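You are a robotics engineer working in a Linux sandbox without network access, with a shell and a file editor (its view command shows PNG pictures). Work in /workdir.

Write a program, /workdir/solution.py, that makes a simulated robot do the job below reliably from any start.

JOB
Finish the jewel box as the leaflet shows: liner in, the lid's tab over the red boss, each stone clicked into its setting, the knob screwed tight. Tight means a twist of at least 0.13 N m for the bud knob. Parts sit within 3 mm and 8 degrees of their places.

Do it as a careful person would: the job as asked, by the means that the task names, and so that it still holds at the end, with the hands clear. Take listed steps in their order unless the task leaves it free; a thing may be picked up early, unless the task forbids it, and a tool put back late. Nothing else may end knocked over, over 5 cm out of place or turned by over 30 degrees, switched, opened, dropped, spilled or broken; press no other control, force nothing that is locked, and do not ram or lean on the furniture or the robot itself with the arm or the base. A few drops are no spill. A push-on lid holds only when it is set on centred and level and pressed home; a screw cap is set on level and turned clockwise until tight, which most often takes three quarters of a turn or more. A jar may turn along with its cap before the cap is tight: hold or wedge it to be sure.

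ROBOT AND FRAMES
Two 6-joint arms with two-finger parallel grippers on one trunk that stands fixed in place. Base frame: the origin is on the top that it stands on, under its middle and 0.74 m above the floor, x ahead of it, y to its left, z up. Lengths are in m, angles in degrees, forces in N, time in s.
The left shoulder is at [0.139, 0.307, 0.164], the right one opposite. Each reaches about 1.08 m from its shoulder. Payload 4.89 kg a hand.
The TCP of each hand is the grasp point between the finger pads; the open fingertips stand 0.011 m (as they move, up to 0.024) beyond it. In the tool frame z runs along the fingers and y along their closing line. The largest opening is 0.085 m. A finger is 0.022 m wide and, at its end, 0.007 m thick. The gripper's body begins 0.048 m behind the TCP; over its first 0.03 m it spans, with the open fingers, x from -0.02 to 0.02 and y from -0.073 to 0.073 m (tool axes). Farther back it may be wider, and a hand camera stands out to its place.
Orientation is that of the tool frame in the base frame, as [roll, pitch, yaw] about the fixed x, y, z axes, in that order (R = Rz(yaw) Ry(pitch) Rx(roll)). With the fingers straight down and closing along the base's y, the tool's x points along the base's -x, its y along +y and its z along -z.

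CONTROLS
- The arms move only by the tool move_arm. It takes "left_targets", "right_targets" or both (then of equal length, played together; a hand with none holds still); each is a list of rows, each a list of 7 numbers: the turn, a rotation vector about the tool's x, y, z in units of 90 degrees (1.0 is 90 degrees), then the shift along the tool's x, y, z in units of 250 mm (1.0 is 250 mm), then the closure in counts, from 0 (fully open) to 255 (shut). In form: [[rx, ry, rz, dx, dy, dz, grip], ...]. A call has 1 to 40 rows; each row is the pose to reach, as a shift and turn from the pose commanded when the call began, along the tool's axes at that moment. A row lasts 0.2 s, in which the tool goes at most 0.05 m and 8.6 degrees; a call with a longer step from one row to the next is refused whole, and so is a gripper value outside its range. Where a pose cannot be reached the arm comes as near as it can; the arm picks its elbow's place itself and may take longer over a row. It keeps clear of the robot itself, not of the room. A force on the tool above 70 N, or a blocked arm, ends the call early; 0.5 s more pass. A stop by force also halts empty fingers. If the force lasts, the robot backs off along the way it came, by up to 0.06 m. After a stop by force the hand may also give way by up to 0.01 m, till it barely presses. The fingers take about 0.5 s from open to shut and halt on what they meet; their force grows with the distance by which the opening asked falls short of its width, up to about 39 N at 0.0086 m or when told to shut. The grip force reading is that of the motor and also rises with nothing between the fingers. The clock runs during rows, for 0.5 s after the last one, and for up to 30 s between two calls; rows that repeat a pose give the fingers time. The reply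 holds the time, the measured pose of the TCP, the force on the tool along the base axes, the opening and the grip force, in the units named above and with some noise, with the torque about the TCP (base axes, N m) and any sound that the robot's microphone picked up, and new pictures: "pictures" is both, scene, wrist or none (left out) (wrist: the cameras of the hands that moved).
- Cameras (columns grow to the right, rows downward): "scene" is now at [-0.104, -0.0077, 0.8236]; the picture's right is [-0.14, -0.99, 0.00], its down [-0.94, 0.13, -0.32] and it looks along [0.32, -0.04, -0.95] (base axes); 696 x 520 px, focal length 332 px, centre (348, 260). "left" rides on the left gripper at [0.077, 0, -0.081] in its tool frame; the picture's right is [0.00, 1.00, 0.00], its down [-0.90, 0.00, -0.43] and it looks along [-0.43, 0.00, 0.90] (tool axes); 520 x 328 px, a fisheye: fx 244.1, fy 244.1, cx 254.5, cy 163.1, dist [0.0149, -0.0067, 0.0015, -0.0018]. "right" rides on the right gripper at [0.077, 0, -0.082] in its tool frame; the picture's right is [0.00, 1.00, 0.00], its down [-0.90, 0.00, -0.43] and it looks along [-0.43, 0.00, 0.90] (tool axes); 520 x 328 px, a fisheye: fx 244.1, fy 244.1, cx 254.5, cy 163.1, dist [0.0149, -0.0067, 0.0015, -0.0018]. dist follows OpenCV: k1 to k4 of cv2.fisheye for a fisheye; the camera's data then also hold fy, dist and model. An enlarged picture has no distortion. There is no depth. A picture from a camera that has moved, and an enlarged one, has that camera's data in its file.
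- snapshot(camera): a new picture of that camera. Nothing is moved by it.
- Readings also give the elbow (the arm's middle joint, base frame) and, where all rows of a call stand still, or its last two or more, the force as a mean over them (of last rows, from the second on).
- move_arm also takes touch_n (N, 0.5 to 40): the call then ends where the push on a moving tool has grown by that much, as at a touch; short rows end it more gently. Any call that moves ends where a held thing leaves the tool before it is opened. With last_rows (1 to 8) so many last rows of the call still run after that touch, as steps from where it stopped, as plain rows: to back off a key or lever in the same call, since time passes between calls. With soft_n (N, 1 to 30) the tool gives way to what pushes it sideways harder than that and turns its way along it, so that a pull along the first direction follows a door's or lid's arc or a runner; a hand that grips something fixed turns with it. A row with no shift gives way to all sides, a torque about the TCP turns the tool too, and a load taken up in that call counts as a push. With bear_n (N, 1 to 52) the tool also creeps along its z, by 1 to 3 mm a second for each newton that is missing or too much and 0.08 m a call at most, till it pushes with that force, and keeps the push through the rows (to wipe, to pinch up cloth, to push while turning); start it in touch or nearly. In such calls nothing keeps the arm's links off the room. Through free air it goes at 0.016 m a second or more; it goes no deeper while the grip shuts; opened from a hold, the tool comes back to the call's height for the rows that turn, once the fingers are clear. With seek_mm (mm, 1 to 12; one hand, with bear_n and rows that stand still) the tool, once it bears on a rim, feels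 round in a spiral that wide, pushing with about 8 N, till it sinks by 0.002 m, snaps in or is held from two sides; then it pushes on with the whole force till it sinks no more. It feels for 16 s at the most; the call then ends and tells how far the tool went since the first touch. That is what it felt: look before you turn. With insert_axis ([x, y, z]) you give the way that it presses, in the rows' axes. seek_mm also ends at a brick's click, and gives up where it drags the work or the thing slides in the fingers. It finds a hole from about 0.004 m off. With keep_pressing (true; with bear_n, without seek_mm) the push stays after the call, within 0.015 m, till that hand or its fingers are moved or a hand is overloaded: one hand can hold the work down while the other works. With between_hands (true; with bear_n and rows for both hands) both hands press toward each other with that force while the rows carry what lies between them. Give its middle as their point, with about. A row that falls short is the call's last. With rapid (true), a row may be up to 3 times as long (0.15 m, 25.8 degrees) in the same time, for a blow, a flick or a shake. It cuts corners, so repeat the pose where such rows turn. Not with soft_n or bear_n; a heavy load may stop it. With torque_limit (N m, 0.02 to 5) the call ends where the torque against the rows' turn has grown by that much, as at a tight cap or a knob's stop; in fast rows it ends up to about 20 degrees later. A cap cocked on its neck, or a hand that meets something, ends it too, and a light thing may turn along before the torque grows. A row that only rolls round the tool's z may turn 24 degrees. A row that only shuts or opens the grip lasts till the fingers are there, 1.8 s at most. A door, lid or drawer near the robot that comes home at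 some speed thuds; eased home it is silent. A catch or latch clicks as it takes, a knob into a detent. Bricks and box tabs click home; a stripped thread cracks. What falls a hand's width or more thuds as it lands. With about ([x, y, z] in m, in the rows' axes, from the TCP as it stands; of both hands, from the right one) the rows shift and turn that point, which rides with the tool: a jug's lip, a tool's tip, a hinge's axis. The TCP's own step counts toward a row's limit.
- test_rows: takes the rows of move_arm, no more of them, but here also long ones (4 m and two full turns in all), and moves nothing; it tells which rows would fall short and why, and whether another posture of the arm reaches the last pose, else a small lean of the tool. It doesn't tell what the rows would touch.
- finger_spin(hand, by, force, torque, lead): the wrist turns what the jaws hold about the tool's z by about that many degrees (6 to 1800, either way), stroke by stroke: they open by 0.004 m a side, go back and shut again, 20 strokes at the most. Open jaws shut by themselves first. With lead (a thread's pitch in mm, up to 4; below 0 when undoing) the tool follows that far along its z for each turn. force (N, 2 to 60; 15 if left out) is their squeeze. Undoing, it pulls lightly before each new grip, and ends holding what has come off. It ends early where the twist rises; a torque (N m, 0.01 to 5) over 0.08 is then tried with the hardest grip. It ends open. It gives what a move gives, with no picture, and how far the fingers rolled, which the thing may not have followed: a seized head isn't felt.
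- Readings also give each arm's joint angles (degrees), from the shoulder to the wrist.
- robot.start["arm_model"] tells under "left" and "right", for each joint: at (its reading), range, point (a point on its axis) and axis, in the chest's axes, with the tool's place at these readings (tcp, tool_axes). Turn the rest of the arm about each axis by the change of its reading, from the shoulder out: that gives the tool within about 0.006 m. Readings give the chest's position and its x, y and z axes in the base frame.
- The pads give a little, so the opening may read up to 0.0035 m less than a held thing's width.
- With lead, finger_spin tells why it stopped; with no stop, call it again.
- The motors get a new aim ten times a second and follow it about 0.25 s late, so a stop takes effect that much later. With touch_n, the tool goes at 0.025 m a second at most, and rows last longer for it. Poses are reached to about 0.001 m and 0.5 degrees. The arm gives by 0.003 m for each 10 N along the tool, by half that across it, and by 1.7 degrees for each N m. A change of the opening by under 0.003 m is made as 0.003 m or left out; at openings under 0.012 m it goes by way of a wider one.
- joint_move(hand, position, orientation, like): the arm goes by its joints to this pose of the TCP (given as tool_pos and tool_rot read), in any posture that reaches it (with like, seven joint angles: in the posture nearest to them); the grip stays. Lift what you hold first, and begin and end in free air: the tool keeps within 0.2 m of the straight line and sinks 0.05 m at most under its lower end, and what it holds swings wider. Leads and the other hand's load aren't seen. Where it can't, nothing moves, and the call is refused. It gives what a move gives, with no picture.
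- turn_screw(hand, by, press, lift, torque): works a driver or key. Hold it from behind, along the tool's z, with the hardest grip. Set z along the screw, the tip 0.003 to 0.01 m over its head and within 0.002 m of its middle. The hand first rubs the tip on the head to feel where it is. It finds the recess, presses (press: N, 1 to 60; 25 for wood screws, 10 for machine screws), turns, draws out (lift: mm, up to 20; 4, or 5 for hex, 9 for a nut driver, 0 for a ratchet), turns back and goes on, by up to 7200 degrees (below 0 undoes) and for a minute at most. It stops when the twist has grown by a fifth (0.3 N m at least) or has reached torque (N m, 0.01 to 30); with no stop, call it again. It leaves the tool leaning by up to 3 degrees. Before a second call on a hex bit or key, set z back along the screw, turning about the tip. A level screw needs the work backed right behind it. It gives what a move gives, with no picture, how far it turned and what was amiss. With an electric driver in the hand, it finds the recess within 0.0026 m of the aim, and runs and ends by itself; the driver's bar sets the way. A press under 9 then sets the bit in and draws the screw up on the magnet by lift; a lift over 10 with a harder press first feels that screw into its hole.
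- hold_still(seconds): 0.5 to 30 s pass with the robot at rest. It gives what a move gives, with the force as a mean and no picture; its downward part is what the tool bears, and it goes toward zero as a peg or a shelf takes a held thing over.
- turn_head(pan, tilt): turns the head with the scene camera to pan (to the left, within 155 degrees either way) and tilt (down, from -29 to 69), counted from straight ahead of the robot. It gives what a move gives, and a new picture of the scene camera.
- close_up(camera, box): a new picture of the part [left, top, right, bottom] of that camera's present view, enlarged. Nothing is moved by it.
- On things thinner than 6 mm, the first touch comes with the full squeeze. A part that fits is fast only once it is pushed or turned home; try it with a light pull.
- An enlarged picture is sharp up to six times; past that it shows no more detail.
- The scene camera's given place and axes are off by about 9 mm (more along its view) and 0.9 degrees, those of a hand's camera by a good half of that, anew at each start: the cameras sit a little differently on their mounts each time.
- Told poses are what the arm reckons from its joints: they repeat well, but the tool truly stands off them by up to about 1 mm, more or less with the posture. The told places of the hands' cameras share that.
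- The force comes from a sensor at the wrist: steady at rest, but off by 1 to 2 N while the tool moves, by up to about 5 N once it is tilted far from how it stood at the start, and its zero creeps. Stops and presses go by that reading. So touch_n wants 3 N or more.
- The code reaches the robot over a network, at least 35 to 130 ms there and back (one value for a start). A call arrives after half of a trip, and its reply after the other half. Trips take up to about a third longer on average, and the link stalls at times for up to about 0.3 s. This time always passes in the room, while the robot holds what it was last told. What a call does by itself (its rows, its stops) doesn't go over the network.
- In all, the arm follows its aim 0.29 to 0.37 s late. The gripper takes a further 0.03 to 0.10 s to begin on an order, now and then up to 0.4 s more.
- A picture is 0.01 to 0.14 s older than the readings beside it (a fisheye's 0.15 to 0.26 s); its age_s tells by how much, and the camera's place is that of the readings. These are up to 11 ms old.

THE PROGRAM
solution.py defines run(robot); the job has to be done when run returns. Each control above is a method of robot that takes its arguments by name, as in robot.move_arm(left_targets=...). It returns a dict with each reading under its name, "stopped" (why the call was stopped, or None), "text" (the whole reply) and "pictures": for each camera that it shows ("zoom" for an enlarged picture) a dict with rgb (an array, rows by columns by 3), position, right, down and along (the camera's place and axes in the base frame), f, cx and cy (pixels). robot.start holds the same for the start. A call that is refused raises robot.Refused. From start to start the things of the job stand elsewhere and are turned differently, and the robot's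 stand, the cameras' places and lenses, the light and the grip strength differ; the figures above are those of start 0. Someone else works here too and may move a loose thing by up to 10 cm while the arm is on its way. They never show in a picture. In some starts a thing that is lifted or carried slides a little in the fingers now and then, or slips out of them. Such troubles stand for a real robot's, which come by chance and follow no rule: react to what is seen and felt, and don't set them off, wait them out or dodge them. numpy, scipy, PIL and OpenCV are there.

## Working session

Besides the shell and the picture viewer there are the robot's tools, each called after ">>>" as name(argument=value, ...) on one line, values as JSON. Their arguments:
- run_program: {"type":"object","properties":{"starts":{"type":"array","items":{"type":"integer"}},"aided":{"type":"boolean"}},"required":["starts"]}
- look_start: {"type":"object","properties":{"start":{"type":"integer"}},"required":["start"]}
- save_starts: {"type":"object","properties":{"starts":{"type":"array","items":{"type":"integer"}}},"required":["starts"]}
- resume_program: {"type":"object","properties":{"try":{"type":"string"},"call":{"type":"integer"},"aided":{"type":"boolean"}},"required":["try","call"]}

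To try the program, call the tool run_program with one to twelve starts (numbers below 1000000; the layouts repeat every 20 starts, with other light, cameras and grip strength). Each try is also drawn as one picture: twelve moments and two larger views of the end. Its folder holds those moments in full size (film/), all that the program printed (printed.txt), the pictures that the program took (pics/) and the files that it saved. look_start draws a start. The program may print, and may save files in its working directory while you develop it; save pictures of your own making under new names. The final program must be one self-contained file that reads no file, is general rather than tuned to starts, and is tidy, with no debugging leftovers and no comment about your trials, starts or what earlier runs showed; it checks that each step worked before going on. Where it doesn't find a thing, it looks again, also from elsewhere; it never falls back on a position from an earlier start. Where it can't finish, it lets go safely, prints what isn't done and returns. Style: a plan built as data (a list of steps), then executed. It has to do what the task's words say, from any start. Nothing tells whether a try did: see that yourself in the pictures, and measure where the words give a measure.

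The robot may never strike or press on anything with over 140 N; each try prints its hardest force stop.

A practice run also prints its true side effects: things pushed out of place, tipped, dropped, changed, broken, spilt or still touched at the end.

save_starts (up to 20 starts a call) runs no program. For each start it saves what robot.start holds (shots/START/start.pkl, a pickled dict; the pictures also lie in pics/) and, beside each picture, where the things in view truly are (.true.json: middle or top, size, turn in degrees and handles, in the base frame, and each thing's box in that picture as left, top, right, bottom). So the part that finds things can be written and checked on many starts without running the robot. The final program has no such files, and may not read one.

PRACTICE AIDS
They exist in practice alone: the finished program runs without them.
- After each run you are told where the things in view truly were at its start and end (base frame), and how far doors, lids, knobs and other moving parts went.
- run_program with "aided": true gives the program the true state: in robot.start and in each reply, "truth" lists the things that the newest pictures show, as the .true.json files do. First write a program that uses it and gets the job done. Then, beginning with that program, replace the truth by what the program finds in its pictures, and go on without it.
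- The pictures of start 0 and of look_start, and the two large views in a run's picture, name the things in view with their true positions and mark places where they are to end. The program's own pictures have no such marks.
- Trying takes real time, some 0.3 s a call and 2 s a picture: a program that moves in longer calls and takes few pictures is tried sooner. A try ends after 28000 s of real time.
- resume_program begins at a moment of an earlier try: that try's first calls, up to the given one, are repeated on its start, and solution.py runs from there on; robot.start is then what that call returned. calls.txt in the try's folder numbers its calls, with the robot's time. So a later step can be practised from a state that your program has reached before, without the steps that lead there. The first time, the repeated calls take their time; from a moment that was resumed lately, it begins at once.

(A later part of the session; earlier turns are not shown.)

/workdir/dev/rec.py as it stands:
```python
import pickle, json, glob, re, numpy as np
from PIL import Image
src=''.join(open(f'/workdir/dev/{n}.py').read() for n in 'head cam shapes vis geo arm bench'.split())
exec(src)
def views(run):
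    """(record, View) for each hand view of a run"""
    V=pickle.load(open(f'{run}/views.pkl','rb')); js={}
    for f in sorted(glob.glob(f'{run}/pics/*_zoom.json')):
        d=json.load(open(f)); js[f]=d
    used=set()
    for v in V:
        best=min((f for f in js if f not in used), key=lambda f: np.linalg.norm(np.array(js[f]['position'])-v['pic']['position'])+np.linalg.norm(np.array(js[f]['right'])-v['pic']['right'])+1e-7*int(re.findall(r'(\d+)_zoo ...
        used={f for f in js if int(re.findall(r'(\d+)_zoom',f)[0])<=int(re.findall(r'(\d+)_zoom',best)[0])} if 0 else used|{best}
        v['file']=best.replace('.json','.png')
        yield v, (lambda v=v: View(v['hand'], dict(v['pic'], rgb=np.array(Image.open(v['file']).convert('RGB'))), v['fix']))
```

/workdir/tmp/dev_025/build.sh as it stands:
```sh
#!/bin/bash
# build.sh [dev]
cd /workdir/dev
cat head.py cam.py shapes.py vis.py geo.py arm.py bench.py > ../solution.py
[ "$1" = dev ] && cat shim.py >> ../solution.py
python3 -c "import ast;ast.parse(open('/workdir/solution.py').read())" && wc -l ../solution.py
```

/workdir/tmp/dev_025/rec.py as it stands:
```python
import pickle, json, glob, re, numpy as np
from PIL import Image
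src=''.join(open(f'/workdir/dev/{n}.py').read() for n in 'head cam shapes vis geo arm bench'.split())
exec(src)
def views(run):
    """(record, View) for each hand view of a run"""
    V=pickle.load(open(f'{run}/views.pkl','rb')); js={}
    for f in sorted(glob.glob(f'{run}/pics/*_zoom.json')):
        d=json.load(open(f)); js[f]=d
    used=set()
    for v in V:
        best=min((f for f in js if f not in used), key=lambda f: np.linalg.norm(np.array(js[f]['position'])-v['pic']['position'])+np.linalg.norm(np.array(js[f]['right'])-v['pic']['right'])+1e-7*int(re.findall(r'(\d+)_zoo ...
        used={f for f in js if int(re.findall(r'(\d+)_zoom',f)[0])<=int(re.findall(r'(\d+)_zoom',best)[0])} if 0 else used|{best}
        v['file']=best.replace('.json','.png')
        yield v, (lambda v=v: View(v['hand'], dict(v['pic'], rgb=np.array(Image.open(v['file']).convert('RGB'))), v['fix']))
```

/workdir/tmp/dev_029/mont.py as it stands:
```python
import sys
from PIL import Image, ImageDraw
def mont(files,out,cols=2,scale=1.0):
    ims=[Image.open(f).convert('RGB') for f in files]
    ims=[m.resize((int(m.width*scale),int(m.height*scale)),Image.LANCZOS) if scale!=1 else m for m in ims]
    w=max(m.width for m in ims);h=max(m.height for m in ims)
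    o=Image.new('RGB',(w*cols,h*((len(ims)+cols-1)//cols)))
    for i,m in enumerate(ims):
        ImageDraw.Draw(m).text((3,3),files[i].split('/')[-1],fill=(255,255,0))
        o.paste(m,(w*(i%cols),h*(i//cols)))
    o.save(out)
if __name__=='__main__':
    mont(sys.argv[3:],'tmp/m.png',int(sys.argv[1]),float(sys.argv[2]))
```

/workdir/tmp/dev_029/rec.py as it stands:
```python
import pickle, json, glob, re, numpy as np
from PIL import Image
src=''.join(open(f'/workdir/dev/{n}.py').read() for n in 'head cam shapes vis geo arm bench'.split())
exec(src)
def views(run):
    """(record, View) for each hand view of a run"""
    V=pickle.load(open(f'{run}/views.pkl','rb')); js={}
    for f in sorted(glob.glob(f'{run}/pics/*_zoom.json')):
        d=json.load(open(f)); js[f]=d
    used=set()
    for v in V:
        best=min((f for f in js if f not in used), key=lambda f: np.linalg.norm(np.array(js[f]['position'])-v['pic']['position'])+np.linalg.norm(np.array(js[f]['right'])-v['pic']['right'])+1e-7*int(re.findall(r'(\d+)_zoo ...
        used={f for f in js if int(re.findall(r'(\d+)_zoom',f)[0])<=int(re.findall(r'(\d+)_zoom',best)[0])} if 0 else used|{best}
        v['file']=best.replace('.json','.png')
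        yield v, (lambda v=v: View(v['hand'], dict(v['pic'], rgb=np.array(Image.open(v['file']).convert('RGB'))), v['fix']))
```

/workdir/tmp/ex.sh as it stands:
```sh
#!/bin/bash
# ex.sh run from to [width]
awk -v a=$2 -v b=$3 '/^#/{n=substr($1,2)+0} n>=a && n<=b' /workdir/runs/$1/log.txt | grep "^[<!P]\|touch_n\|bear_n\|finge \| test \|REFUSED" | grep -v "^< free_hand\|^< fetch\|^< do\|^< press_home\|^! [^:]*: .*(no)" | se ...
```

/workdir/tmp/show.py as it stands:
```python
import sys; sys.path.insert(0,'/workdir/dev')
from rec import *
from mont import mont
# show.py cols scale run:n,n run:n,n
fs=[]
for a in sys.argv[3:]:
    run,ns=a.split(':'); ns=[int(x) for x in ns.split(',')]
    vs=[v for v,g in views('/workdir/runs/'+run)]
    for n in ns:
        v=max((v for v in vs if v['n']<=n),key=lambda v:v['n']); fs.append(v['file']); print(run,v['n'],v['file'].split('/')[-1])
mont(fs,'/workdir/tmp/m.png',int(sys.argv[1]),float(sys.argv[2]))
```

>>> resume_program(try="031_start30", call=429, aided=true)

```text
start 30: the program ran to its end; ended at 1174 s after 224 calls; force stops 0; side effects: none; picture: runs/035_start30/film.png
truly, at the start (base frame, m): velvet liner middle [0.22, -0.277, 0.013], turned 89.0 degrees; jewel box lid middle [0.004, -0.234, 0.02], turned 60.0 degrees; lotus collar middle [0.093, 0.099, 0.004], turned 94.0 degrees; square turquoise stone middle [0.157, 0.068, 0.007], turned 110.0 degrees; square turquoise stone middle [0.214, 0.075, 0.007], turned 117.0 degrees; square turquoise stone middle [0.258, 0.064, 0.007], turned 145.0 degrees; square turquoise stone middle [0.105, 0.293, 0.007], turned 111.0 degrees; round coral stone middle [0.185, 0.167, 0.008], turned 111.0 degrees; round coral stone middle [0.041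, 0.159, 0.008], turned 112.0 degrees; round lapis stone middle [0.294, 0.247, 0.008], turned 64.0 degrees; bud knob middle [-0.006, 0.227, 0.014], turned 91.0 degrees
truly, at the end (base frame, m): jewel box lid middle [0.135, -0.053, 0.054], turned 81.0 degrees; lotus collar middle [0.127, -0.051, 0.061], turned 22.0 degrees; square turquoise stone middle [0.09, 0.0, 0.052], turned -9.0 degrees; square turquoise stone middle [0.164, -0.103, 0.052], turned 81.0 degrees; square turquoise stone middle [0.179, -0.015, 0.052], turned -9.0 degrees; square turquoise stone middle [0.075, -0.089, 0.052], turned 170.0 degrees; round coral stone middle [0.082, -0.044, 0.052], turned 101.0 degrees; round coral stone middle [0.171, -0.059, 0.052], turned 101.0 degrees; round lapis stone middle [0.134, -0.007, 0.052], turned 107.0 degrees; round lapis stone middle [0.119, -0.096, 0.052], turned 54.0 degrees; bud knob middle [0.127, -0.052, 0.079], turned -121.0 degrees; jewel box middle [0.128, -0.052, 0.02], turned 81.0 degrees; leaflet middle [-0.217, -0.045, 0.133], turned 90.0 degrees
spun 172/-58/90 | down 172/-58/90 | grip 172/-58/90 | 2:0.25 held 172/-58/89 | open 172/-58/89 | later 172/-58/89
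spun 165/-59/88 | down 165/-59/88 | grip 165/-59/88 | 1:0.29 held 164/-59/88 | open 164/-59/88 | later 164/-59/88
spun 164/-58/87 | down 164/-58/87 | grip 164/-58/87 | 1:0.29 held 164/-58/87 | open 164/-58/87 | later 164/-58/87
spun 164/-58/86 | down 164/-58/86 | grip 164/-58/86 | 1:0.27 held 164/-58/86 | open 164/-58/86 | later 164/-58/86
spun 163/-58/86 | down 163/-58/86 | grip 163/-58/86 | 1:0.31 held 162/-59/86 | open 162/-59/86 | later 162/-59/86
spun 162/-58/86 | down 162/-58/86 | grip 162/-58/86 | 1:0.28 held 162/-58/85 | open 162/-58/85 | later 162/-58/85
spun 161/-59/86 | down 161/-59/86 | grip 161/-59/86 | 1:0.35 held 161/-58/84 | open 161/-58/84 | later 161/-58/84
spun 160/-59/85 | down 160/-59/85 | grip 161/-58/84 | 1:0.26 held 161/-58/83 | open 161/-58/83 | later 161/-58/83
spun 160/-58/84 | down 160/-58/84 | grip 160/-58/84 | 2:0.37 held 159/-59/83 | open 159/-59/83 | later 159/-59/83
spun 158/-59/84 | down 158/-59/84 | grip 159/-58/83 | 2:0.29 held 159/-58/82 | open 159/-58/82 | later 159/-58/82
```

```bash
cd /workdir && grep "< measure_host\|< survey" runs/031_start31/log.txt | cut -c1-60 | uniq | head -8; tmp/ex.sh 031_start31 36 112 170 | head -24; python3 tmp/show.py 6 0.42 031_start20:213,218 031_start21:44,48 031_start23:117,122,269,274,357,362 031_start26:396,401 031_start29:205,210,358,363 031_start27:505,510 > /dev/null
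```

```text
< survey  <box [132.7, -48.4, -0.0] y0.1 c0.64> <liner [205.
< measure_host  <box [130.7, -50.3, 0.0] y-0.1 c0.95>
< measure_host  <box [130.9, -50.3, 0.0] y-0.1 c0.92>
< measure_host  <box [129.0, -61.5, 0.0] y2.7 c0.93>
< measure_host  <lid [129.1, -61.7, 34.0] y2.7 c0.87>
< measure_host  <lid [129.6, -61.9, 34.0] y2.5 c0.76>
< measure_host  <lid [129.7, -62.0, 34.0] y2.5 c0.84>
< measure_host  <lid [129.0, -60.8, 34.0] y2.8 c0.83>
< measure_part <liner [205.6, -302.1, 0.0] y-108.1 c0.87> 
#41 l t52.2 15 {'touch_n': 4} [0.2049, -0.3024, 0.0342] [179.9, 0.0, 71.9] F[0.0, 0.1, 0.3] M0.02 w0.0297   e[-0.7, -0.3, -0.1]
< pick True <liner [0.4, 0.0, 34.4] y-180.0 c0.69>
< check_load  <liner [0.5, 0.3, 34.4] y180.0 c0.68>
#51 l t62.8 12 {'touch_n': 3} [0.1301, -0.0508, 0.0382] [179.9, 0.1, 89.8] F[-0.1, 0.2, 0.4] M0.03 w0.0159 TOUCH  e[-0.3, -0.1, 2.8]
#52 l t64.5 5 {'bear_n': 6} [0.1301, -0.051, 0.0382] [179.9, 0.2, 89.8] F[-0.3, -0.4, 0.6] M0.02 w0.0159   e[0.0, -0.2, 0.0]
< put_in  
< measure_host  <box [130.9, -50.3, 0.0] y-0.1 c0.92>
< measure_part <lid [25.7, -278.0, 0.0] y2.7 c0.70> 
#67 l t82.6 15 {'touch_n': 4} [0.0257, -0.2781, 0.0362] [-180.0, -0.2, 92.7] F[0.0, -0.5, 0.2] M0.02 w0.0384   e[0.0, -0.1, 0.3]
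< pick True <lid [0.7, -0.2, 36.3] y89.2 c0.53>
! check_load: the lid slid in the fingers
! put_in: the lid slid in the fingers
PRINT To fit the lid: the lid slid in the fingers.
#77 l t93.6 9 {'touch_n': 4} [0.1604, -0.2205, 0.0405] [179.9, -0.2, 89.4] F[0.0, -0.4, -2.7] M0.04 w0.024 TOUCH  e[0.2, 0.4, 19.2]
< set_down <lid [160.3, -219.6, 0.0] y0.2 c1.00> 
< measure_host  <box [129.0, -61.5, 0.0] y2.7 c0.93>
< find_host  <box [129.0, -61.5, 0.0] y2.7 c0.93>
< measure_part <lid [160.5, -221.1, 0.0] y0.3 c0.72> 
#99 l t113.8 15 {'touch_n': 4} [0.1603, -0.2213, 0.0359] [-179.9, -0.2, 0.0] F[-0.3, 0.0, 0.2] M0.02 w0.0381   e[-0.2, -0.2, 0.0]
< pick True <lid [0.2, -0.2, 36.1] y0.3 c0.52>
< check_load  <lid [0.3, -0.3, 36.1] y0.3 c0.53>
#109 l t122.8 6 {'touch_n': 3} [0.1289, -0.0622, 0.07] [-179.9, 0.0, 2.8] F[0.0, 0.2, -2.8] M0.01 w0.024 TOUCH  e[0.2, -0.3, 2.9]
#110 l t124.4 5 {'bear_n': 15} [0.129, -0.0623, 0.07] [-179.9, 0.0, 2.8] F[-1.3, 4.5, 10.8] M0.05 w0.024   e[0.1, -0.1, 0.0]
```

View /workdir/tmp/m.png

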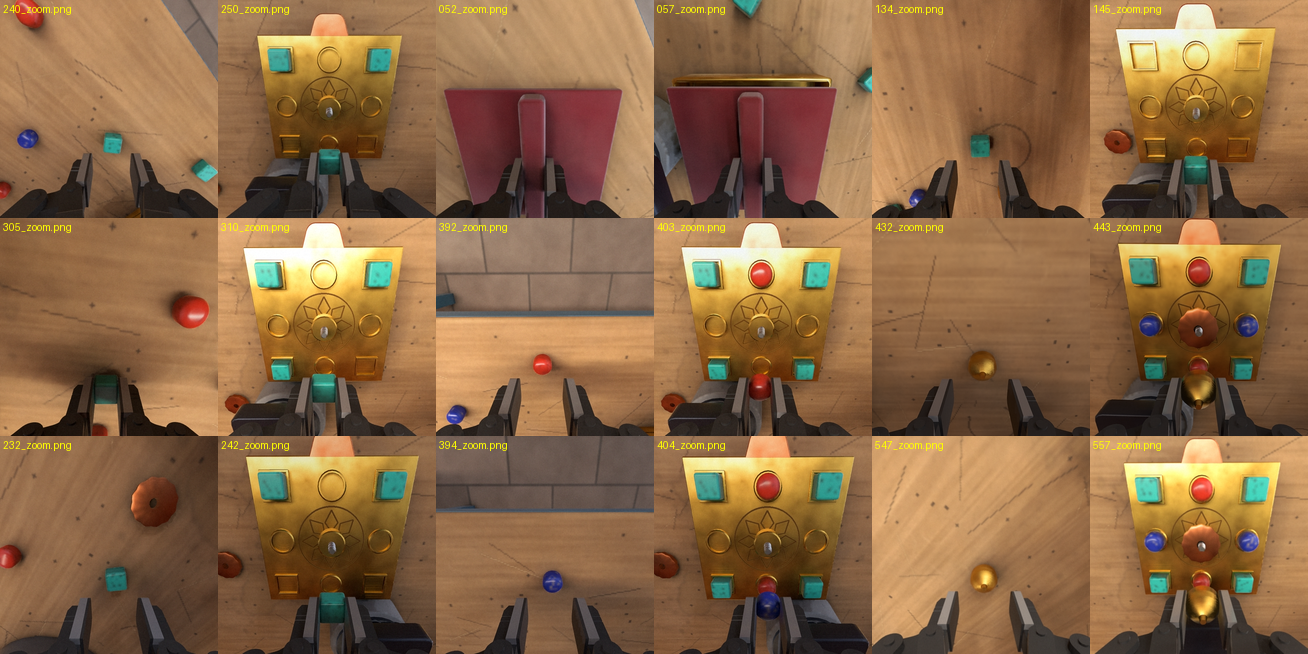

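```bash
cd /workdir; ls; ls dev; cat dev/build.sh; wc -l dev/*.py
```

```text
dev
pics
runs
shots
solution.py
start0
tmp
arm.py
bench.py
build.sh
cal0.py
cal1.py
cam.py
data.py
e1.py
e2.py
e3.py
e4.py
e5.py
e6.py
e7.py
evprobe.py
geo.py
head.py
kin.py
lib0.py
lib1.py
mkprobe.py
mont.py
old
p1.py
p2.py
rec.py
rep.py
sab.py
shapes.py
shim.py
t_cal.py
t_cal2.py
t_cal3.py
t_col.py
t_edge.py
t_feat.py
t_fit.py
t_geo.py
t_p1.py
t_shape.py
t_show.py
t_show2.py
t_spot.py
t_tab.py
t_x.py
tri.py
vis.py
x_flip.py
x_flip2.py
x_tight.py
#!/bin/bash
# build.sh [dev [python settings for the drop hook]]
cd /workdir/dev
cat head.py cam.py shapes.py vis.py geo.py arm.py bench.py > ../solution.py
[ "$1" = dev ] && cat shim.py >> ../solution.py
[ -n "$2" ] && cat sab.py >> ../solution.py && echo "$2" >> ../solution.py
python3 -c "import ast;ast.parse(open('/workdir/solution.py').read())" && wc -l ../solution.py
   202 dev/arm.py
   441 dev/bench.py
    30 dev/cal0.py
    83 dev/cal1.py
   112 dev/cam.py
    17 dev/data.py
    47 dev/e1.py
    47 dev/e2.py
    26 dev/e3.py
    14 dev/e4.py
    44 dev/e5.py
    26 dev/e6.py
    47 dev/e7.py
    19 dev/evprobe.py
   131 dev/geo.py
    28 dev/head.py
   103 dev/kin.py
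    37 dev/lib0.py
    64 dev/lib1.py
    56 dev/mkprobe.py
    13 dev/mont.py
    22 dev/p1.py
    16 dev/p2.py
    15 dev/rec.py
    11 dev/rep.py
    26 dev/sab.py
   131 dev/shapes.py
    78 dev/shim.py
    17 dev/t_cal.py
    14 dev/t_cal2.py
    15 dev/t_cal3.py
    35 dev/t_col.py
    14 dev/t_edge.py
    17 dev/t_feat.py
    38 dev/t_fit.py
    16 dev/t_geo.py
    11 dev/t_p1.py
    40 dev/t_shape.py
     5 dev/t_show.py
     5 dev/t_show2.py
    47 dev/t_spot.py
    18 dev/t_tab.py
    16 dev/t_x.py
    17 dev/tri.py
   173 dev/vis.py
    34 dev/x_flip.py
    34 dev/x_flip2.py
    29 dev/x_tight.py
  2481 total
```

```bash
cd /workdir; cat dev/head.py dev/arm.py
```

```text
"""Assembles the jewel box: liner, lid, eight stones, lotus collar and bud knob."""
import itertools
from contextlib import suppress
from dataclasses import dataclass, replace
from functools import cached_property

import cv2
import numpy as np
from scipy.ndimage import uniform_filter1d
from scipy.optimize import least_squares
from scipy.spatial.transform import Rotation

UP = np.array([0.0, 0.0, 1.0])
QUARTERS = (0, 90, -90, 180)


class Trouble(Exception):
    """A step did not go as it should."""


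def turn_z(degrees):
    return Rotation.from_euler("z", degrees, degrees=True).as_matrix()


def wrap(degrees, period=360.0):
    return (degrees + period / 2) % period - period / 2



# ---------------------------------------------------------------- one arm

NEAR, WIDE = [130, 10, 380, 260], [110, 0, 400, 240]    # parts of a hand camera's picture
# Poses of the right hand from which the table is seen from four sides and two heights.
CALIBRATION = np.array([(0.21, 0.10, 0.11, 110, 0), (0.15, 0.10, 0.19, 200, 0),
                        (0.15, 0.18, 0.11, 290, 0), (0.21, 0.18, 0.19, 380, 0)])


class Arm:
    def __init__(self, robot, hand):
        self.robot, self.hand, self.reply = robot, hand, robot.start
        self.aim = self.pose    # the pose last commanded; rows count from it
        self.opening = 0.085    # as asked of the fingers
        self.load = None        # the held thing, in the tool frame
        self.width = 0.0        # at which it is held
        self.heard = ""
        self.mount = None       # the camera's told place in the tool frame
        self.fix = None         # how the camera truly sits there

    def read(self, name):
        return self.reply[f"{self.hand}_{name}"]

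    @property
    def tool(self):
        axes = Rotation.from_euler("xyz", self.read("tool_rot"), degrees=True).as_matrix()
        return Thing(None, np.array(self.read("tool_pos")), axes)

    @property
    def pose(self):
        _, lean, yaw = self.read("tool_rot")
        return np.r_[self.read("tool_pos"), yaw, lean]

    @property
    def held(self):
        return self.load.carried_by(self.tool)

    def rows(self, poses):
        """The argument of move_arm that takes this hand through the poses."""
        axes = tool_axes(self.aim)
        turns = Rotation.from_matrix(axes.T @ tool_axes(poses)).as_rotvec(degrees=True) / 90
        for before, turn in zip(turns, turns[1:]):
            if before @ turn < -1:  # past half a turn, keep counting the same way round
                turn *= 1 - 4 / np.linalg.norm(turn)
        closure = np.interp(self.opening, [0, 0.018, 0.032, 0.052, 0.0852], [255, 200, 160, 100, 0]).round()
        rows = np.c_[turns, (poses[:, :3] - self.aim[:3]) @ axes / 0.25, np.full(len(poses), closure)]
        return {f"{self.hand}_targets": rows.tolist()}

    def send(self, poses, **options):
        """Runs these poses as rows and tells whether the hand got to the last one."""
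        self.reply = self.robot.move_arm(**self.rows(poses), **options)
        self.heard += self.reply.get("heard", "")
        arrived = not self.reply["stopped"] and np.linalg.norm((self.pose - poses[-1])[:3]) < 0.005
        self.aim = poses[-1] if arrived else self.pose
        if self.load:
            self.feel_load()
        return arrived

    def feel_load(self):
        """Fingers that have closed further have lost their load, or it hangs lower now."""
        load, before, self.width = self.load, self.width, self.read("width")
        if self.width < 0.003:
            self.load = None
            raise Trouble(f"the {load.kind.name} slipped out of the fingers")
        if self.width < before - 0.003:
            self.load = replace(load, at=load.at + [0, 0, 0.02])
            raise Trouble(f"the {load.kind.name} hangs by its top")

    def stay(self, rows=2, **options):
        self.send(np.array([self.aim] * rows), **options)

    def move(self, *corners):
        poses = trace(unwound(self.hand, [self.aim, *corners]))
        for first in range(0, len(poses), 20):
            if not self.send(poses[first:first + 20]):
                raise Trouble(f"the {self.hand} hand was stopped on its way")

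    def lower(self, *corners, touch=4):
        """Feels its way down along these corners and tells whether it met nothing."""
        return self.send(trace(unwound(self.hand, [self.aim, *corners]), 0.005), touch_n=touch)

    def press(self, force, **options):
        """Pushes down with this force until the load sinks no more, and gives the height of the TCP then."""
        for _ in range(3):
            before = self.pose[2]
            self.stay(5, bear_n=force, **options)
            if self.pose[2] > before - 0.005:
                break
        self.ease_off(force)
        return self.aim[2]

    def ease_off(self, force):
        """Takes a push back, so that the hand does not sink when it opens."""
        pressed = self.pose
        self.aim = raised(pressed, -0.0003 * force)
        self.move(pressed)

    def grip(self, opening):
        self.opening = opening
        self.stay()

    def take(self, thing):
        self.grip(0)
        self.width = self.read("width")
        if self.width < 0.005:
            raise Trouble(f"the fingers did not get the {thing.kind.name}")
        self.load = thing.seen_from(self.tool)

    def spin(self, by):
        """Turns what the fingers hold along its thread, and tells whether the twist rose."""
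        self.reply = self.robot.finger_spin(hand=self.hand, by=by, force=20, torque=0.06, lead=np.sign(by) * 1.0)
        self.aim, self.opening = self.pose, self.read("width")
        return bool(self.reply["stopped"])

    def wring(self, twist, push):
        """One stroke of a quarter turn with the hardest grip; tells whether the twist was reached, where it ends."""
        start, opening, moments = self.aim, self.opening, []
        for _ in range(3):
            self.stay(3)
            moments.append(self.read("moment")[2])
        self.grip(0)
        for turn in range(3, 91, 3):
            self.send(np.array([np.r_[self.aim[:3], start[3] - turn, 0]] * 3), bear_n=push)
            moments.append(self.read("moment")[2])
            sunk = self.pose[2] < start[2] - 0.003
            tight = not sunk and np.mean(moments[-2:]) - np.mean(moments[:3]) > twist
            if tight or sunk:
                break
        self.ease_off(push)
        self.grip(opening)
        return tight

    def let_go(self, play=0.01):
        self.load = None
        if self.opening == 0:
            self.grip(max(self.read("width"), 0.018) + play)

    def rise(self):
        """Draws the hand up into free air. There a move by the joints makes the aim exact again."""
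        self.move(raised(self.aim, 0.05))
        self.jump(self.aim)

    def travel(self, goal, things, opening=None, then=None):
        """Goes to the goal by a clear way, if there is one and it can go straight on to `then`; tells if it did."""
        if opening and not self.load:
            self.opening = opening
        balls = hand_balls(self.load.kind.grip if self.load else self.opening, self.load)
        start, goal, last = unwound(self.hand, [self.aim, goal, goal if then is None else then])
        least = np.clip(room(self.hand, np.array([start, goal]), balls).min() - 0.002, -0.01, 0.008)
        clear = (corners for corners in routes(start, goal)
                 if room(self.hand, trace(corners[1:], 0.01), balls).min() >= least
                 and room_among(things, trace(corners[1:-1], 0.01), balls).min() > 0.013)
        for corners in itertools.islice(clear, 3):
            poses = trace(corners + [last])
            if "every row is in reach" in self.robot.test_rows(**self.rows(poses[::-(len(poses) // 40 + 1)][::-1]))["text"]:
                self.move(*corners[1:])
                return True
        return False

    def jump(self, pose):
        """Goes to the pose by the joints."""
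        joints = np.insert(solve_arm(self.hand, pose[None])[0], 2, 0)
        self.reply = self.robot.joint_move(hand=self.hand, position=pose[:3].tolist(), like=joints.tolist(),
                                           orientation=[180, float(pose[4]), float(wrap(pose[3]))])
        self.aim = pose
        if np.linalg.norm((self.pose - pose)[:3]) > 0.005:
            self.aim = self.pose
            raise Trouble(f"the {self.hand} arm could not swing round")

    def park(self):
        """Draws the arm in and swings it round its column, out of the other arm's way."""
        if self.aim[2] < 0.15:
            self.move(raised(self.aim, 0.16 - self.aim[2]))
        for swing in (min(self.read("joint angles")[0], 10), -70, -150):
            self.jump(folded(self.hand, swing))

    def unpark(self):
        for swing in (-70, 10):
            self.jump(folded(self.hand, swing))

    def picture(self, box):
        self.stay()
        return self.robot.close_up(camera=self.hand, box=box)["pictures"]["zoom"]

    def look(self, box=NEAR):
        """A view whose place is counted from the TCP's reading, so that the two agree."""
        picture = self.picture(box)
        return View(self.hand, dict(picture, position=self.tool.point(self.mount)), self.fix)

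    def calibrate(self, other_views):
        """Finds how the hand camera sits; gives the fixes for it and for the cameras of the other views."""
        side = MIRROR[self.hand][1]
        poses, views, mounts = CALIBRATION * [1, side, 1, side, 1], [], []
        for pose in poses:
            if not self.travel(pose, [], 0.085):
                raise Trouble("the hand cannot look round the table")
            views.append(View(self.hand, self.picture(WIDE)))
            mounts.append(self.tool.local(views[-1].eye))
        fixes = calibrate(views + other_views, poses.mean(axis=0))
        self.mount, self.fix = np.mean(mounts, axis=0), fixes[self.hand]
        return fixes
```

```bash
cd /workdir; cat dev/bench.py
```

```text
# ---------------------------------------------------------------- the work

@dataclass(frozen=True)
class Step:
    kind: Kind
    seat: tuple         # where the part's underside ends up, in the frame of the box or, once that is on, of the lid
    turns: tuple = ()   # how it may be turned there; a round part, anyhow
    entry: float = 0.0  # how far above its seat it meets the rim or the stud
    press: float = 0.0  # N
    clicks: bool = False
    thread: float = 0.0     # how far it is screwed down from there
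    twist: float = 0.0      # N m, in a step that tightens a fitted part

    def __str__(self):
        return f"{'tighten' if self.twist else 'fit'} the {self.kind.name}"

    def target(self, host):
        return Thing(self.kind, np.array(self.seat), np.eye(3)).carried_by(host)


MAKESHIFT = 100     # the least cost of a grip that only serves to bring a part out into the open
PLAY = 0.014        # how much wider than a part the fingers open to take it


def grasp_pose(part, turn, lean, shift):
    """The pose that grips the part `shift` from the middle of the pads, and the height of the fingertips there."""
    pose = np.array([0.0, 0.0, 0.0, turn + (part.yaw if part.kind.repeats else 0), lean])
    tips = max(part.kind.tips, 0.0015 + (0.011 * np.sign(lean) - shift) * np.sin(np.radians(lean)))
    pose[:3] = part.at + tips * UP - tool_axes(pose) @ [shift, 0, tip_reach(part.kind.grip)]
    return pose, tips


def proper_slant(kind):
    """Lean and shift of the grip that fits an upright part, or that turns a tipped one back."""
    return (25, np.clip(kind.body[:, 0].max() - 0.008, -0.005, 0.005)) if kind.righted else (0, 0)


def grasp_poses(part):
    """Ways to grip the part, and their costs."""
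    kind, poses, costs = part.kind, [], []
    slants = itertools.product((0, 14, -14, 25, -25), (0, 0.005, -0.005))
    for turn, slant in itertools.product(range(-180, 180, 15), {proper_slant(kind), *slants}):
        askew = abs(wrap(turn, min(kind.repeats, 180))) if kind.repeats and kind is not LID else 0
        if kind is LINER and askew:
            continue
        pose, tips = grasp_pose(part, turn, *slant)
        proper = slant == proper_slant(kind) and (kind is LID or turn % (kind.repeats or 1) == 0)
        poses.append(pose)
        costs.append((0 if proper else MAKESHIFT + abs(slant[0]) + askew + 4000 * (tips - kind.tips) + 500 * abs(slant[1]))
                     + (abs(turn) / 2 if kind is LID else 0))
    return np.array(poses), np.array(costs)


def poses_to_put(load, targets):
    """The poses of the tool that bring its load onto each of the targets."""
    axes = np.array([target.axes for target in targets]) @ load.axes.T
    _, lean, yaw = Rotation.from_matrix(axes).as_euler("xyz", degrees=True).T
    return np.c_[[target.at for target in targets] - axes @ load.at, yaw, lean]


class Bench:
    """What lies on the table, and the work on it. One arm works while the other is parked."""

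    def __init__(self, robot, plan):
        self.robot = robot
        self.arms = [Arm(robot, "left"), Arm(robot, "right")]
        self.arm = None         # the arm at work
        self.scene_fix = None
        self.host = None        # the box and, once that is on, the lid; of no clarity while its place is in doubt
        self.loose = []
        self.mistaken = []      # what the scene camera seemed to show, but a hand camera did not find
        self.upset = set()      # kinds of which a part may have fallen or tipped over
        self.done, self.to_do = [], list(plan)

    def things(self, apart_from=None):
        on_lid = [step.target(self.host) for step in self.done if not step.kind.large]
        return [thing for thing in [self.host, *on_lid, *self.loose] if thing and thing is not apart_from]

    def rests(self, kind):
        return kind.rests if kind.upright in self.upset else [kind]

    # -- getting about

    def use(self, arm, scene_views=()):
        if arm is not self.arm:
            if self.arm:
                self.arm.park()
            self.arm = arm
            if arm:
                arm.unpark()
        if arm and (arm.fix is None or scene_views):
            self.scene_fix = arm.calibrate(list(scene_views)).get("scene", self.scene_fix)

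    def go_above(self, poses, costs, height, opening=None, things=None, wanted=0.015):
        """Takes a hand to this height above the best of the poses, and gives that pose's index."""
        things = self.things() if things is None else things
        load, options = self.arm and self.arm.load, []
        openings = [load.kind.grip] if load else [opening, opening - PLAY]
        balls = np.vstack([hand_balls(width, load) for width in openings])
        for arm in [self.arm] if load else self.arms:
            gaps = np.min([room_among(things, poses, balls),
                           *(room(arm.hand, raised(poses, share * height), balls) for share in (0, 0.5, 1))], axis=0)
            yaws = unwound(arm.hand, np.vstack([arm.aim, poses]))[:, 3]
            effort = np.abs(yaws[1:] - yaws[0]) / 15 if arm is self.arm else 30
            totals = costs + effort + 60 * np.maximum(1 - gaps / wanted, 0)
            options += [(totals[index], index, arm) for index in np.flatnonzero(gaps > 0)]
        for _, index, arm in sorted(options, key=lambda option: option[0])[:40]:
            self.use(arm)
            if arm.travel(raised(poses[index], height), self.things(), opening, then=poses[index]):
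                return index
        raise Trouble("no hand can get there")

    # -- finding things

    def note(self, views, doubted=()):
        """Adds the things on the table that these views show to those known."""
        host = self.host or Thing(BOX, np.zeros(3), np.eye(3))
        sought = {(rest, 0.0) for step in self.to_do for rest in self.rests(step.kind)} | {(host.kind, host.at[2])}
        seen = [thing for view in views for kind, z in sought for thing in spot(view, kind, z)
                if (on_wood(view, thing) or not thing.on_table)
                and not any(other.kind is kind and apart(other, thing) < 0.01 for other in doubted)]
        known = self.things() if host.clarity else list(self.loose)
        # Large things go first, as small ones may be seen in them; a lid has also shown its tab.
        for thing in sorted(seen, key=lambda thing: (-round(thing.kind.upright.half, 2) if not thing.kind.large else -1,
                                                     -thing.clarity - 0.25 * (thing.kind is LID))):
            if all(other.gap(thing.at) > thing.kind.half / 2 and not (other.kind is thing.kind and other.kind.large)
                   for other in known):
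                known.append(thing)
                if thing.kind is host.kind:
                    self.move_host(thing)
                else:
                    self.loose.append(thing)

    def survey(self):
        """Finds the things anew in enlarged pictures of the scene camera, with both arms out of its sight."""
        self.use(None)
        whole, pictures = View("scene", self.robot.start["pictures"]["scene"]), []
        for ys in ((-0.05, 0.46), (-0.46, 0.05)):
            corners = whole.pixel(np.array(list(itertools.product((-0.14, 0.38), ys, [0]))))
            box = np.clip([corners.min(axis=0), corners.max(axis=0)], 0, whole.size).astype(int).ravel()
            pictures.append(self.robot.close_up(camera="scene", box=box.tolist())["pictures"]["zoom"])
        if self.scene_fix is None:
            self.use(self.arms[0], [View("scene", picture) for picture in pictures])
        self.loose = []
        self.note([View("scene", picture, self.scene_fix) for picture in pictures], self.mistaken)

    def search(self, found):
        """Looks over the table with the hand cameras until `found` gives something."""
        for y, x in itertools.product((0.0, 0.14, 0.28, -0.14, -0.28), (0.1, 0.22, -0.03)):
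            if found():
                break
            poses = np.array([[*([x, y, 0.15] + 0.05 * ring(around)), around + turn, 0]
                              for around in range(0, 360, 30) for turn in (0, 180)])
            with suppress(Trouble):
                self.go_above(poses, 0, 0, 0.085)
                self.note([self.arm.look(WIDE)])
        return found()

    def move_host(self, seen):
        self.host = seen.turned(90 * round(wrap(self.host.yaw - seen.yaw) / 90)) if self.host else seen

    def look_over_host(self, turns=QUARTERS, ahead=-0.033):
        yaws = self.host.yaw + np.array(turns)
        poses = np.array([[*(self.host.at + ring(yaw) * ahead)[:2], 0.125, yaw, 0] for yaw in yaws])
        self.go_above(poses, np.abs(wrap(yaws)) / 6, 0, 0.085)
        return self.arm.look()

    def measure_host(self):
        """Measures the box or the lid with the camera right over it, where no side wall blurs the outline."""
        for _ in range(3):
            view, before = self.look_over_host(), self.host
            seen = clearest([fit(view, before), *spot(view, before.kind, before.at[2])])
            if seen.clarity < 0.33:
                break
            self.move_host(seen)
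            if apart(seen, before) < 0.008:
                return view
        self.host = replace(self.host, clarity=0.0)
        raise Trouble(f"the {self.host.kind.name} is not where it was")

    def find_host(self):
        """Finds and measures the box or the lid. The box's frame is turned so that its x points to the red boss."""
        if not self.search(lambda: self.host and self.host.clarity) and not self.host:
            raise Trouble("the box is not to be seen")
        self.measure_host()
        if self.host.kind is BOX:
            *visible, hidden = sorted(QUARTERS, key=lambda turn: abs(wrap(self.host.yaw + turn)))
            showing = (turn for turn in visible
                       if shows_boss(self.look_over_host([turn], ahead=0.03), self.host.turned(turn)) > 0)
            self.host = self.host.turned(next(showing, hidden))

    def lying_about(self, kind):
        return sorted((thing for thing in self.loose if thing.kind.upright is kind), key=lambda thing: -thing.clarity)

    def choose(self, kind, attempt):
        if not self.lying_about(kind):
            self.survey()
        parts = self.search(lambda: self.lying_about(kind))
        if not parts:
            raise Trouble(f"no {kind.name} is to be seen")
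        return parts[attempt % len(parts)]

    def correct(self, part, seen):
        self.loose = [thing for thing in self.loose if thing is not part and apart(thing, seen) > 0.012] + [seen]
        return seen

    def measure_part(self, part, view):
        """Finds the part again in a picture of the hand that hovers over it."""
        seen = fit(view, part, reach=0.003)
        others = [thing for rest in (self.rests(part.kind) if seen.clarity < 0.4 else [part.kind])
                  for thing in spot(view, rest, part.at[2]) if part.on_table or apart(thing, part) < 0.01]
        nearest = min(others, key=lambda thing: apart(thing, part), default=None)
        if nearest and (seen.clarity < 0.4 or not part.kind.righted and apart(nearest, part) < part.kind.half):
            seen = clearest([seen, *(thing for thing in others if apart(thing, nearest) < 0.008)])
        if seen.clarity < 0.4:
            self.loose.remove(part)
            self.mistaken.append(part)
            raise Trouble(f"the {part.kind.name} is not where it was")
        return self.correct(part, with_notch_ahead(view, seen) if seen.kind is COLLAR else seen)

    def inspect(self, part):
        """Looks at a small part from three sides to tell how it lies."""
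        views, headings = [], []
        for _ in range(3):
            poses = raised(grasp_poses(part)[0], 0.04)
            novelty = np.min([np.abs(wrap(poses[:, 3] - heading, 180)) for heading in headings] or [0], axis=0)
            best = self.go_above(poses, 2 * np.abs(poses[:, 4]) - np.minimum(novelty, 60), 0, 0.06)
            headings.append(poses[best, 3])
            views.append(self.arm.look())
            if len(views) == 1:
                part = self.measure_part(part, views[0])
        return self.correct(part, settle(views, part))

    # -- handling parts

    def pick(self, part):
        """Grips the part; tells whether it is held the way that it can be fitted."""
        if len(self.rests(part.kind)) > 1:
            part = self.inspect(part)
        seen_at = None
        for _ in range(5):
            kind, (poses, costs) = part.kind, grasp_poses(part)
            things = self.things(part) if part.on_table or not kind.large else []
            best = self.go_above(poses, costs, 0.07 if kind.large else 0.04, kind.grip + PLAY, things)
            if seen_at is not None and np.linalg.norm(self.arm.aim[:3] - seen_at) < 0.006:
                break
            part, seen_at = self.measure_part(part, self.arm.look()), self.arm.aim[:3]
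        arm = self.arm
        clear = arm.lower(poses[best])
        if not clear:
            arm.move(raised(arm.aim, 0.001))
            if arm.aim[2] - poses[best, 2] > 0.3 * kind.top + 0.001:
                raise Trouble(f"the fingers met something beside the {kind.name}")
        arm.take(part)
        self.loose.remove(part)
        proper = clear and costs[best] < MAKESHIFT and abs(arm.width - kind.grip) < 0.004
        if proper and kind.righted:
            arm.load = replace(part, axes=turn_z(arm.pose[3])).righted().seen_from(arm.tool)
        else:
            arm.load = fit(arm.look(), arm.held).seen_from(arm.tool)
        return proper and not kind.righted and part.on_table

    def set_down(self):
        """Puts the load on a free place in the open, where it can be gripped again, and lets go."""
        arm, held, things = self.arm, self.arm.held, self.things()
        kind = held.kind
        xs, ys = np.arange(0.1, 0.3 - 1.4 * kind.half, 0.02), np.arange(-0.26, 0.25, 0.02)
        places = np.array(list(itertools.product(xs, ys, [0])))
        places = places[np.min([thing.gap(places) for thing in things], axis=0) > kind.half + 0.01]
        targets = [Thing(kind, place, turn_z(held.yaw + turn)) for place in places for turn in range(0, 360, 45)]
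        poses = poses_to_put(arm.load, targets)
        costs = 50 * np.linalg.norm(poses[:, :2] - arm.aim[:2], axis=1)
        if kind.righted:
            grips = np.array([grasp_pose(target, 0, *proper_slant(kind))[0] for target in targets])
            balls = hand_balls(kind.grip + PLAY)
            costs += MAKESHIFT * (np.minimum(room_among(things, grips, balls), room(arm.hand, grips, balls)) < 0.01)
        best = self.go_above(poses, costs, 0.03, wanted=0.03)
        arm.lower(poses[best], raised(poses[best], -0.015))
        self.loose.append(Thing(kind, arm.held.at * [1, 1, 0], turn_z(arm.held.yaw), 1.0))
        arm.let_go(0.02)
        arm.rise()
        return self.loose[-1]

    def fetch(self, part):
        """Takes the part up; if need be, it is first brought into the open and turned upright."""
        for _ in range(8):
            if self.pick(part):
                return
            part = self.set_down()
        raise Trouble(f"the {part.kind.name} cannot be gripped upright")

    def clear_host(self, step):
        """Takes a part that has fallen on the box or the lid off to the table."""
        view, seat, kind = self.look_over_host(), step.target(self.host), step.kind
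        floors = [seat.at[2], seat.at[2] + step.entry] if kind.large else [seat.at[2]]
        seen = [thing for rest in kind.rests for z in floors for thing in spot(view, rest, z)]
        if not kind.large and filled(view, seat, kind.colour):
            seen.append(fit(view, seat))
        part = clearest(thing for thing in seen
                        if thing.clarity > 0.45 and np.abs(self.host.local(thing.at)[:2]).max() < 0.064
                        and all(apart(thing, other) > 0.012 for other in self.things()[1:]))
        if part:
            self.loose.append(part)
            self.pick(part)
            return self.set_down()

    def check_load(self, view):
        held = self.arm.held
        seen = fit(view, held)
        sunk = held.kind.large and apart(fit(view, held, IN_HAND, 0.008), held) > 0.002
        if sunk or apart(seen, held) > 0.0012 or seen.clarity < 0.5 * held.clarity:
            raise Trouble(f"the {held.kind.name} slid in the fingers")
        self.arm.load = seen.seen_from(self.arm.tool)

    def go_over_seat(self, step):
        """Takes the load above its seat, and gives the pose of the tool in which it is seated."""
        turns = step.turns or np.array(QUARTERS) + self.arm.held.yaw - self.arm.pose[3]
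        poses = poses_to_put(self.arm.load, [step.target(self.host).turned(turn) for turn in turns])
        return poses[self.go_above(poses, 0, step.entry + 0.02, things=[])]

    def put_in(self, step):
        arm = self.arm
        if step.kind.large:
            self.go_over_seat(step)
            self.check_load(arm.look())
        else:
            self.check_load(self.measure_host())
        seated = self.go_over_seat(step)
        arm.heard = ""
        arm.lower(raised(seated, -0.003), touch=3)
        self.press_home(step, seated[2])
        if step.thread:
            self.screw_down(seated[2] - step.thread)
        arm.let_go()
        if step.kind is LID:
            self.host = replace(step.target(self.host), clarity=1.0)

    def press_home(self, step, height):
        """Presses the load until it is down at this height of the TCP and, if it is to, has clicked."""
        arm = self.arm
        proud = arm.pose[2] - height
        if -0.004 < proud < step.entry + 0.003:
            proud = arm.press(step.press) - height
            if proud > 0.002 and not arm.heard:
                proud = arm.press(step.press, seek_mm=3) - height
            if step.clicks and not arm.heard:
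                arm.press(2.4 * step.press)
        if step.clicks and arm.heard:
            return
        if abs(proud) > 0.002:
            raise Trouble(f"the {step.kind.name} did not go home")
        if step.clicks:
            arm.load = replace(arm.load, kind=step.kind.tipped.tipped)
            raise Trouble(f"the {step.kind.name} went down without a click, as it does upside down")

    def screw_down(self, height):
        """Spins the load down its thread until it seats, which has to be at this height of the TCP."""
        arm = self.arm
        load, arm.load = arm.load, None
        if not any(arm.spin(1800) for _ in range(4)) or arm.pose[2] > height + 0.002:
            any(arm.spin(-1800) for _ in range(4))
            arm.grip(0)
            arm.load = load
            raise Trouble(f"the {load.kind.name} did not run down its thread")

    def tighten(self, step):
        """Grips the fitted part and twists it tight. A light push keeps the box from turning along."""
        pose = raised(grasp_pose(step.target(self.host), 45, 0, 0)[0], 0.002)
        for _ in range(3):
            self.go_above(pose[None], 0, 0.04, step.kind.grip + PLAY, things=[])
            if not self.arm.lower(pose):
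                raise Trouble(f"the fingers met something beside the {step.kind.name}")
            if self.arm.wring(step.twist, step.press):
                return
            self.arm.rise()
        raise Trouble(f"the {step.kind.name} does not come tight")

    # -- steps

    def free_hand(self):
        """Empties the hand at work; gives what it set down."""
        if self.arm and self.arm.load:
            return self.set_down()
        if self.arm:
            self.arm.let_go()

    def attempt(self, step, number):
        part = self.free_hand()
        if not self.host or number and not part:
            self.survey()
            if self.host and number and len(self.lying_about(step.kind)) < sum(
                    other.kind is step.kind and not other.twist for other in self.to_do):
                part = self.clear_host(step)
        if number or not self.done:
            self.find_host()
        if step.twist:
            self.tighten(step)
        else:
            self.fetch(part or self.choose(step.kind, number))
            self.put_in(step)
        self.done.append(self.to_do.pop(0))
        with suppress(Trouble):
            self.arm.rise()
            self.measure_host()

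    def do(self, step):
        for number in range(8):
            try:
                return self.attempt(step, number)
            except (Trouble, self.robot.Refused) as trouble:
                print(f"To {step}: {trouble}.")
                self.upset.add(step.kind)
        raise Trouble(f"Could not {step}")


CLICK = dict(entry=0.004, press=20, clicks=True)
PLAN = [
    Step(LINER, (0, 0, 0.004), (90, -90), entry=0.036, press=6),
    Step(LID, (0, 0, 0.034), (0,), entry=0.007, press=15),
    *[Step(TURQUOISE, (x, y, 0.01), QUARTERS, **CLICK) for x in (0.045, -0.045) for y in (0.045, -0.045)],
    *[Step(CORAL, (x, 0, 0.01), **CLICK) for x in (0.045, -0.045)],
    *[Step(LAPIS, (0, y, 0.01), **CLICK) for y in (0.045, -0.045)],
    Step(COLLAR, (0, 0, 0.023), tuple(range(15, 360, 30)), entry=0.017, press=6),
    Step(KNOB, (0, 0, 0.0366), entry=0.004, press=4, thread=0.0056),
    Step(KNOB, (0, 0, 0.031), press=5, twist=0.2),
]


def run(robot):
    bench = Bench(robot, PLAN)
    try:
        for arm in reversed(bench.arms):
            arm.park()
        for step in PLAN:
            bench.do(step)
    except (Trouble, robot.Refused) as trouble:
        print(f"{trouble}. Not done:", "; ".join(map(str, bench.to_do)))
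    with suppress(Trouble, robot.Refused):
        bench.free_hand()
        bench.use(None)
```

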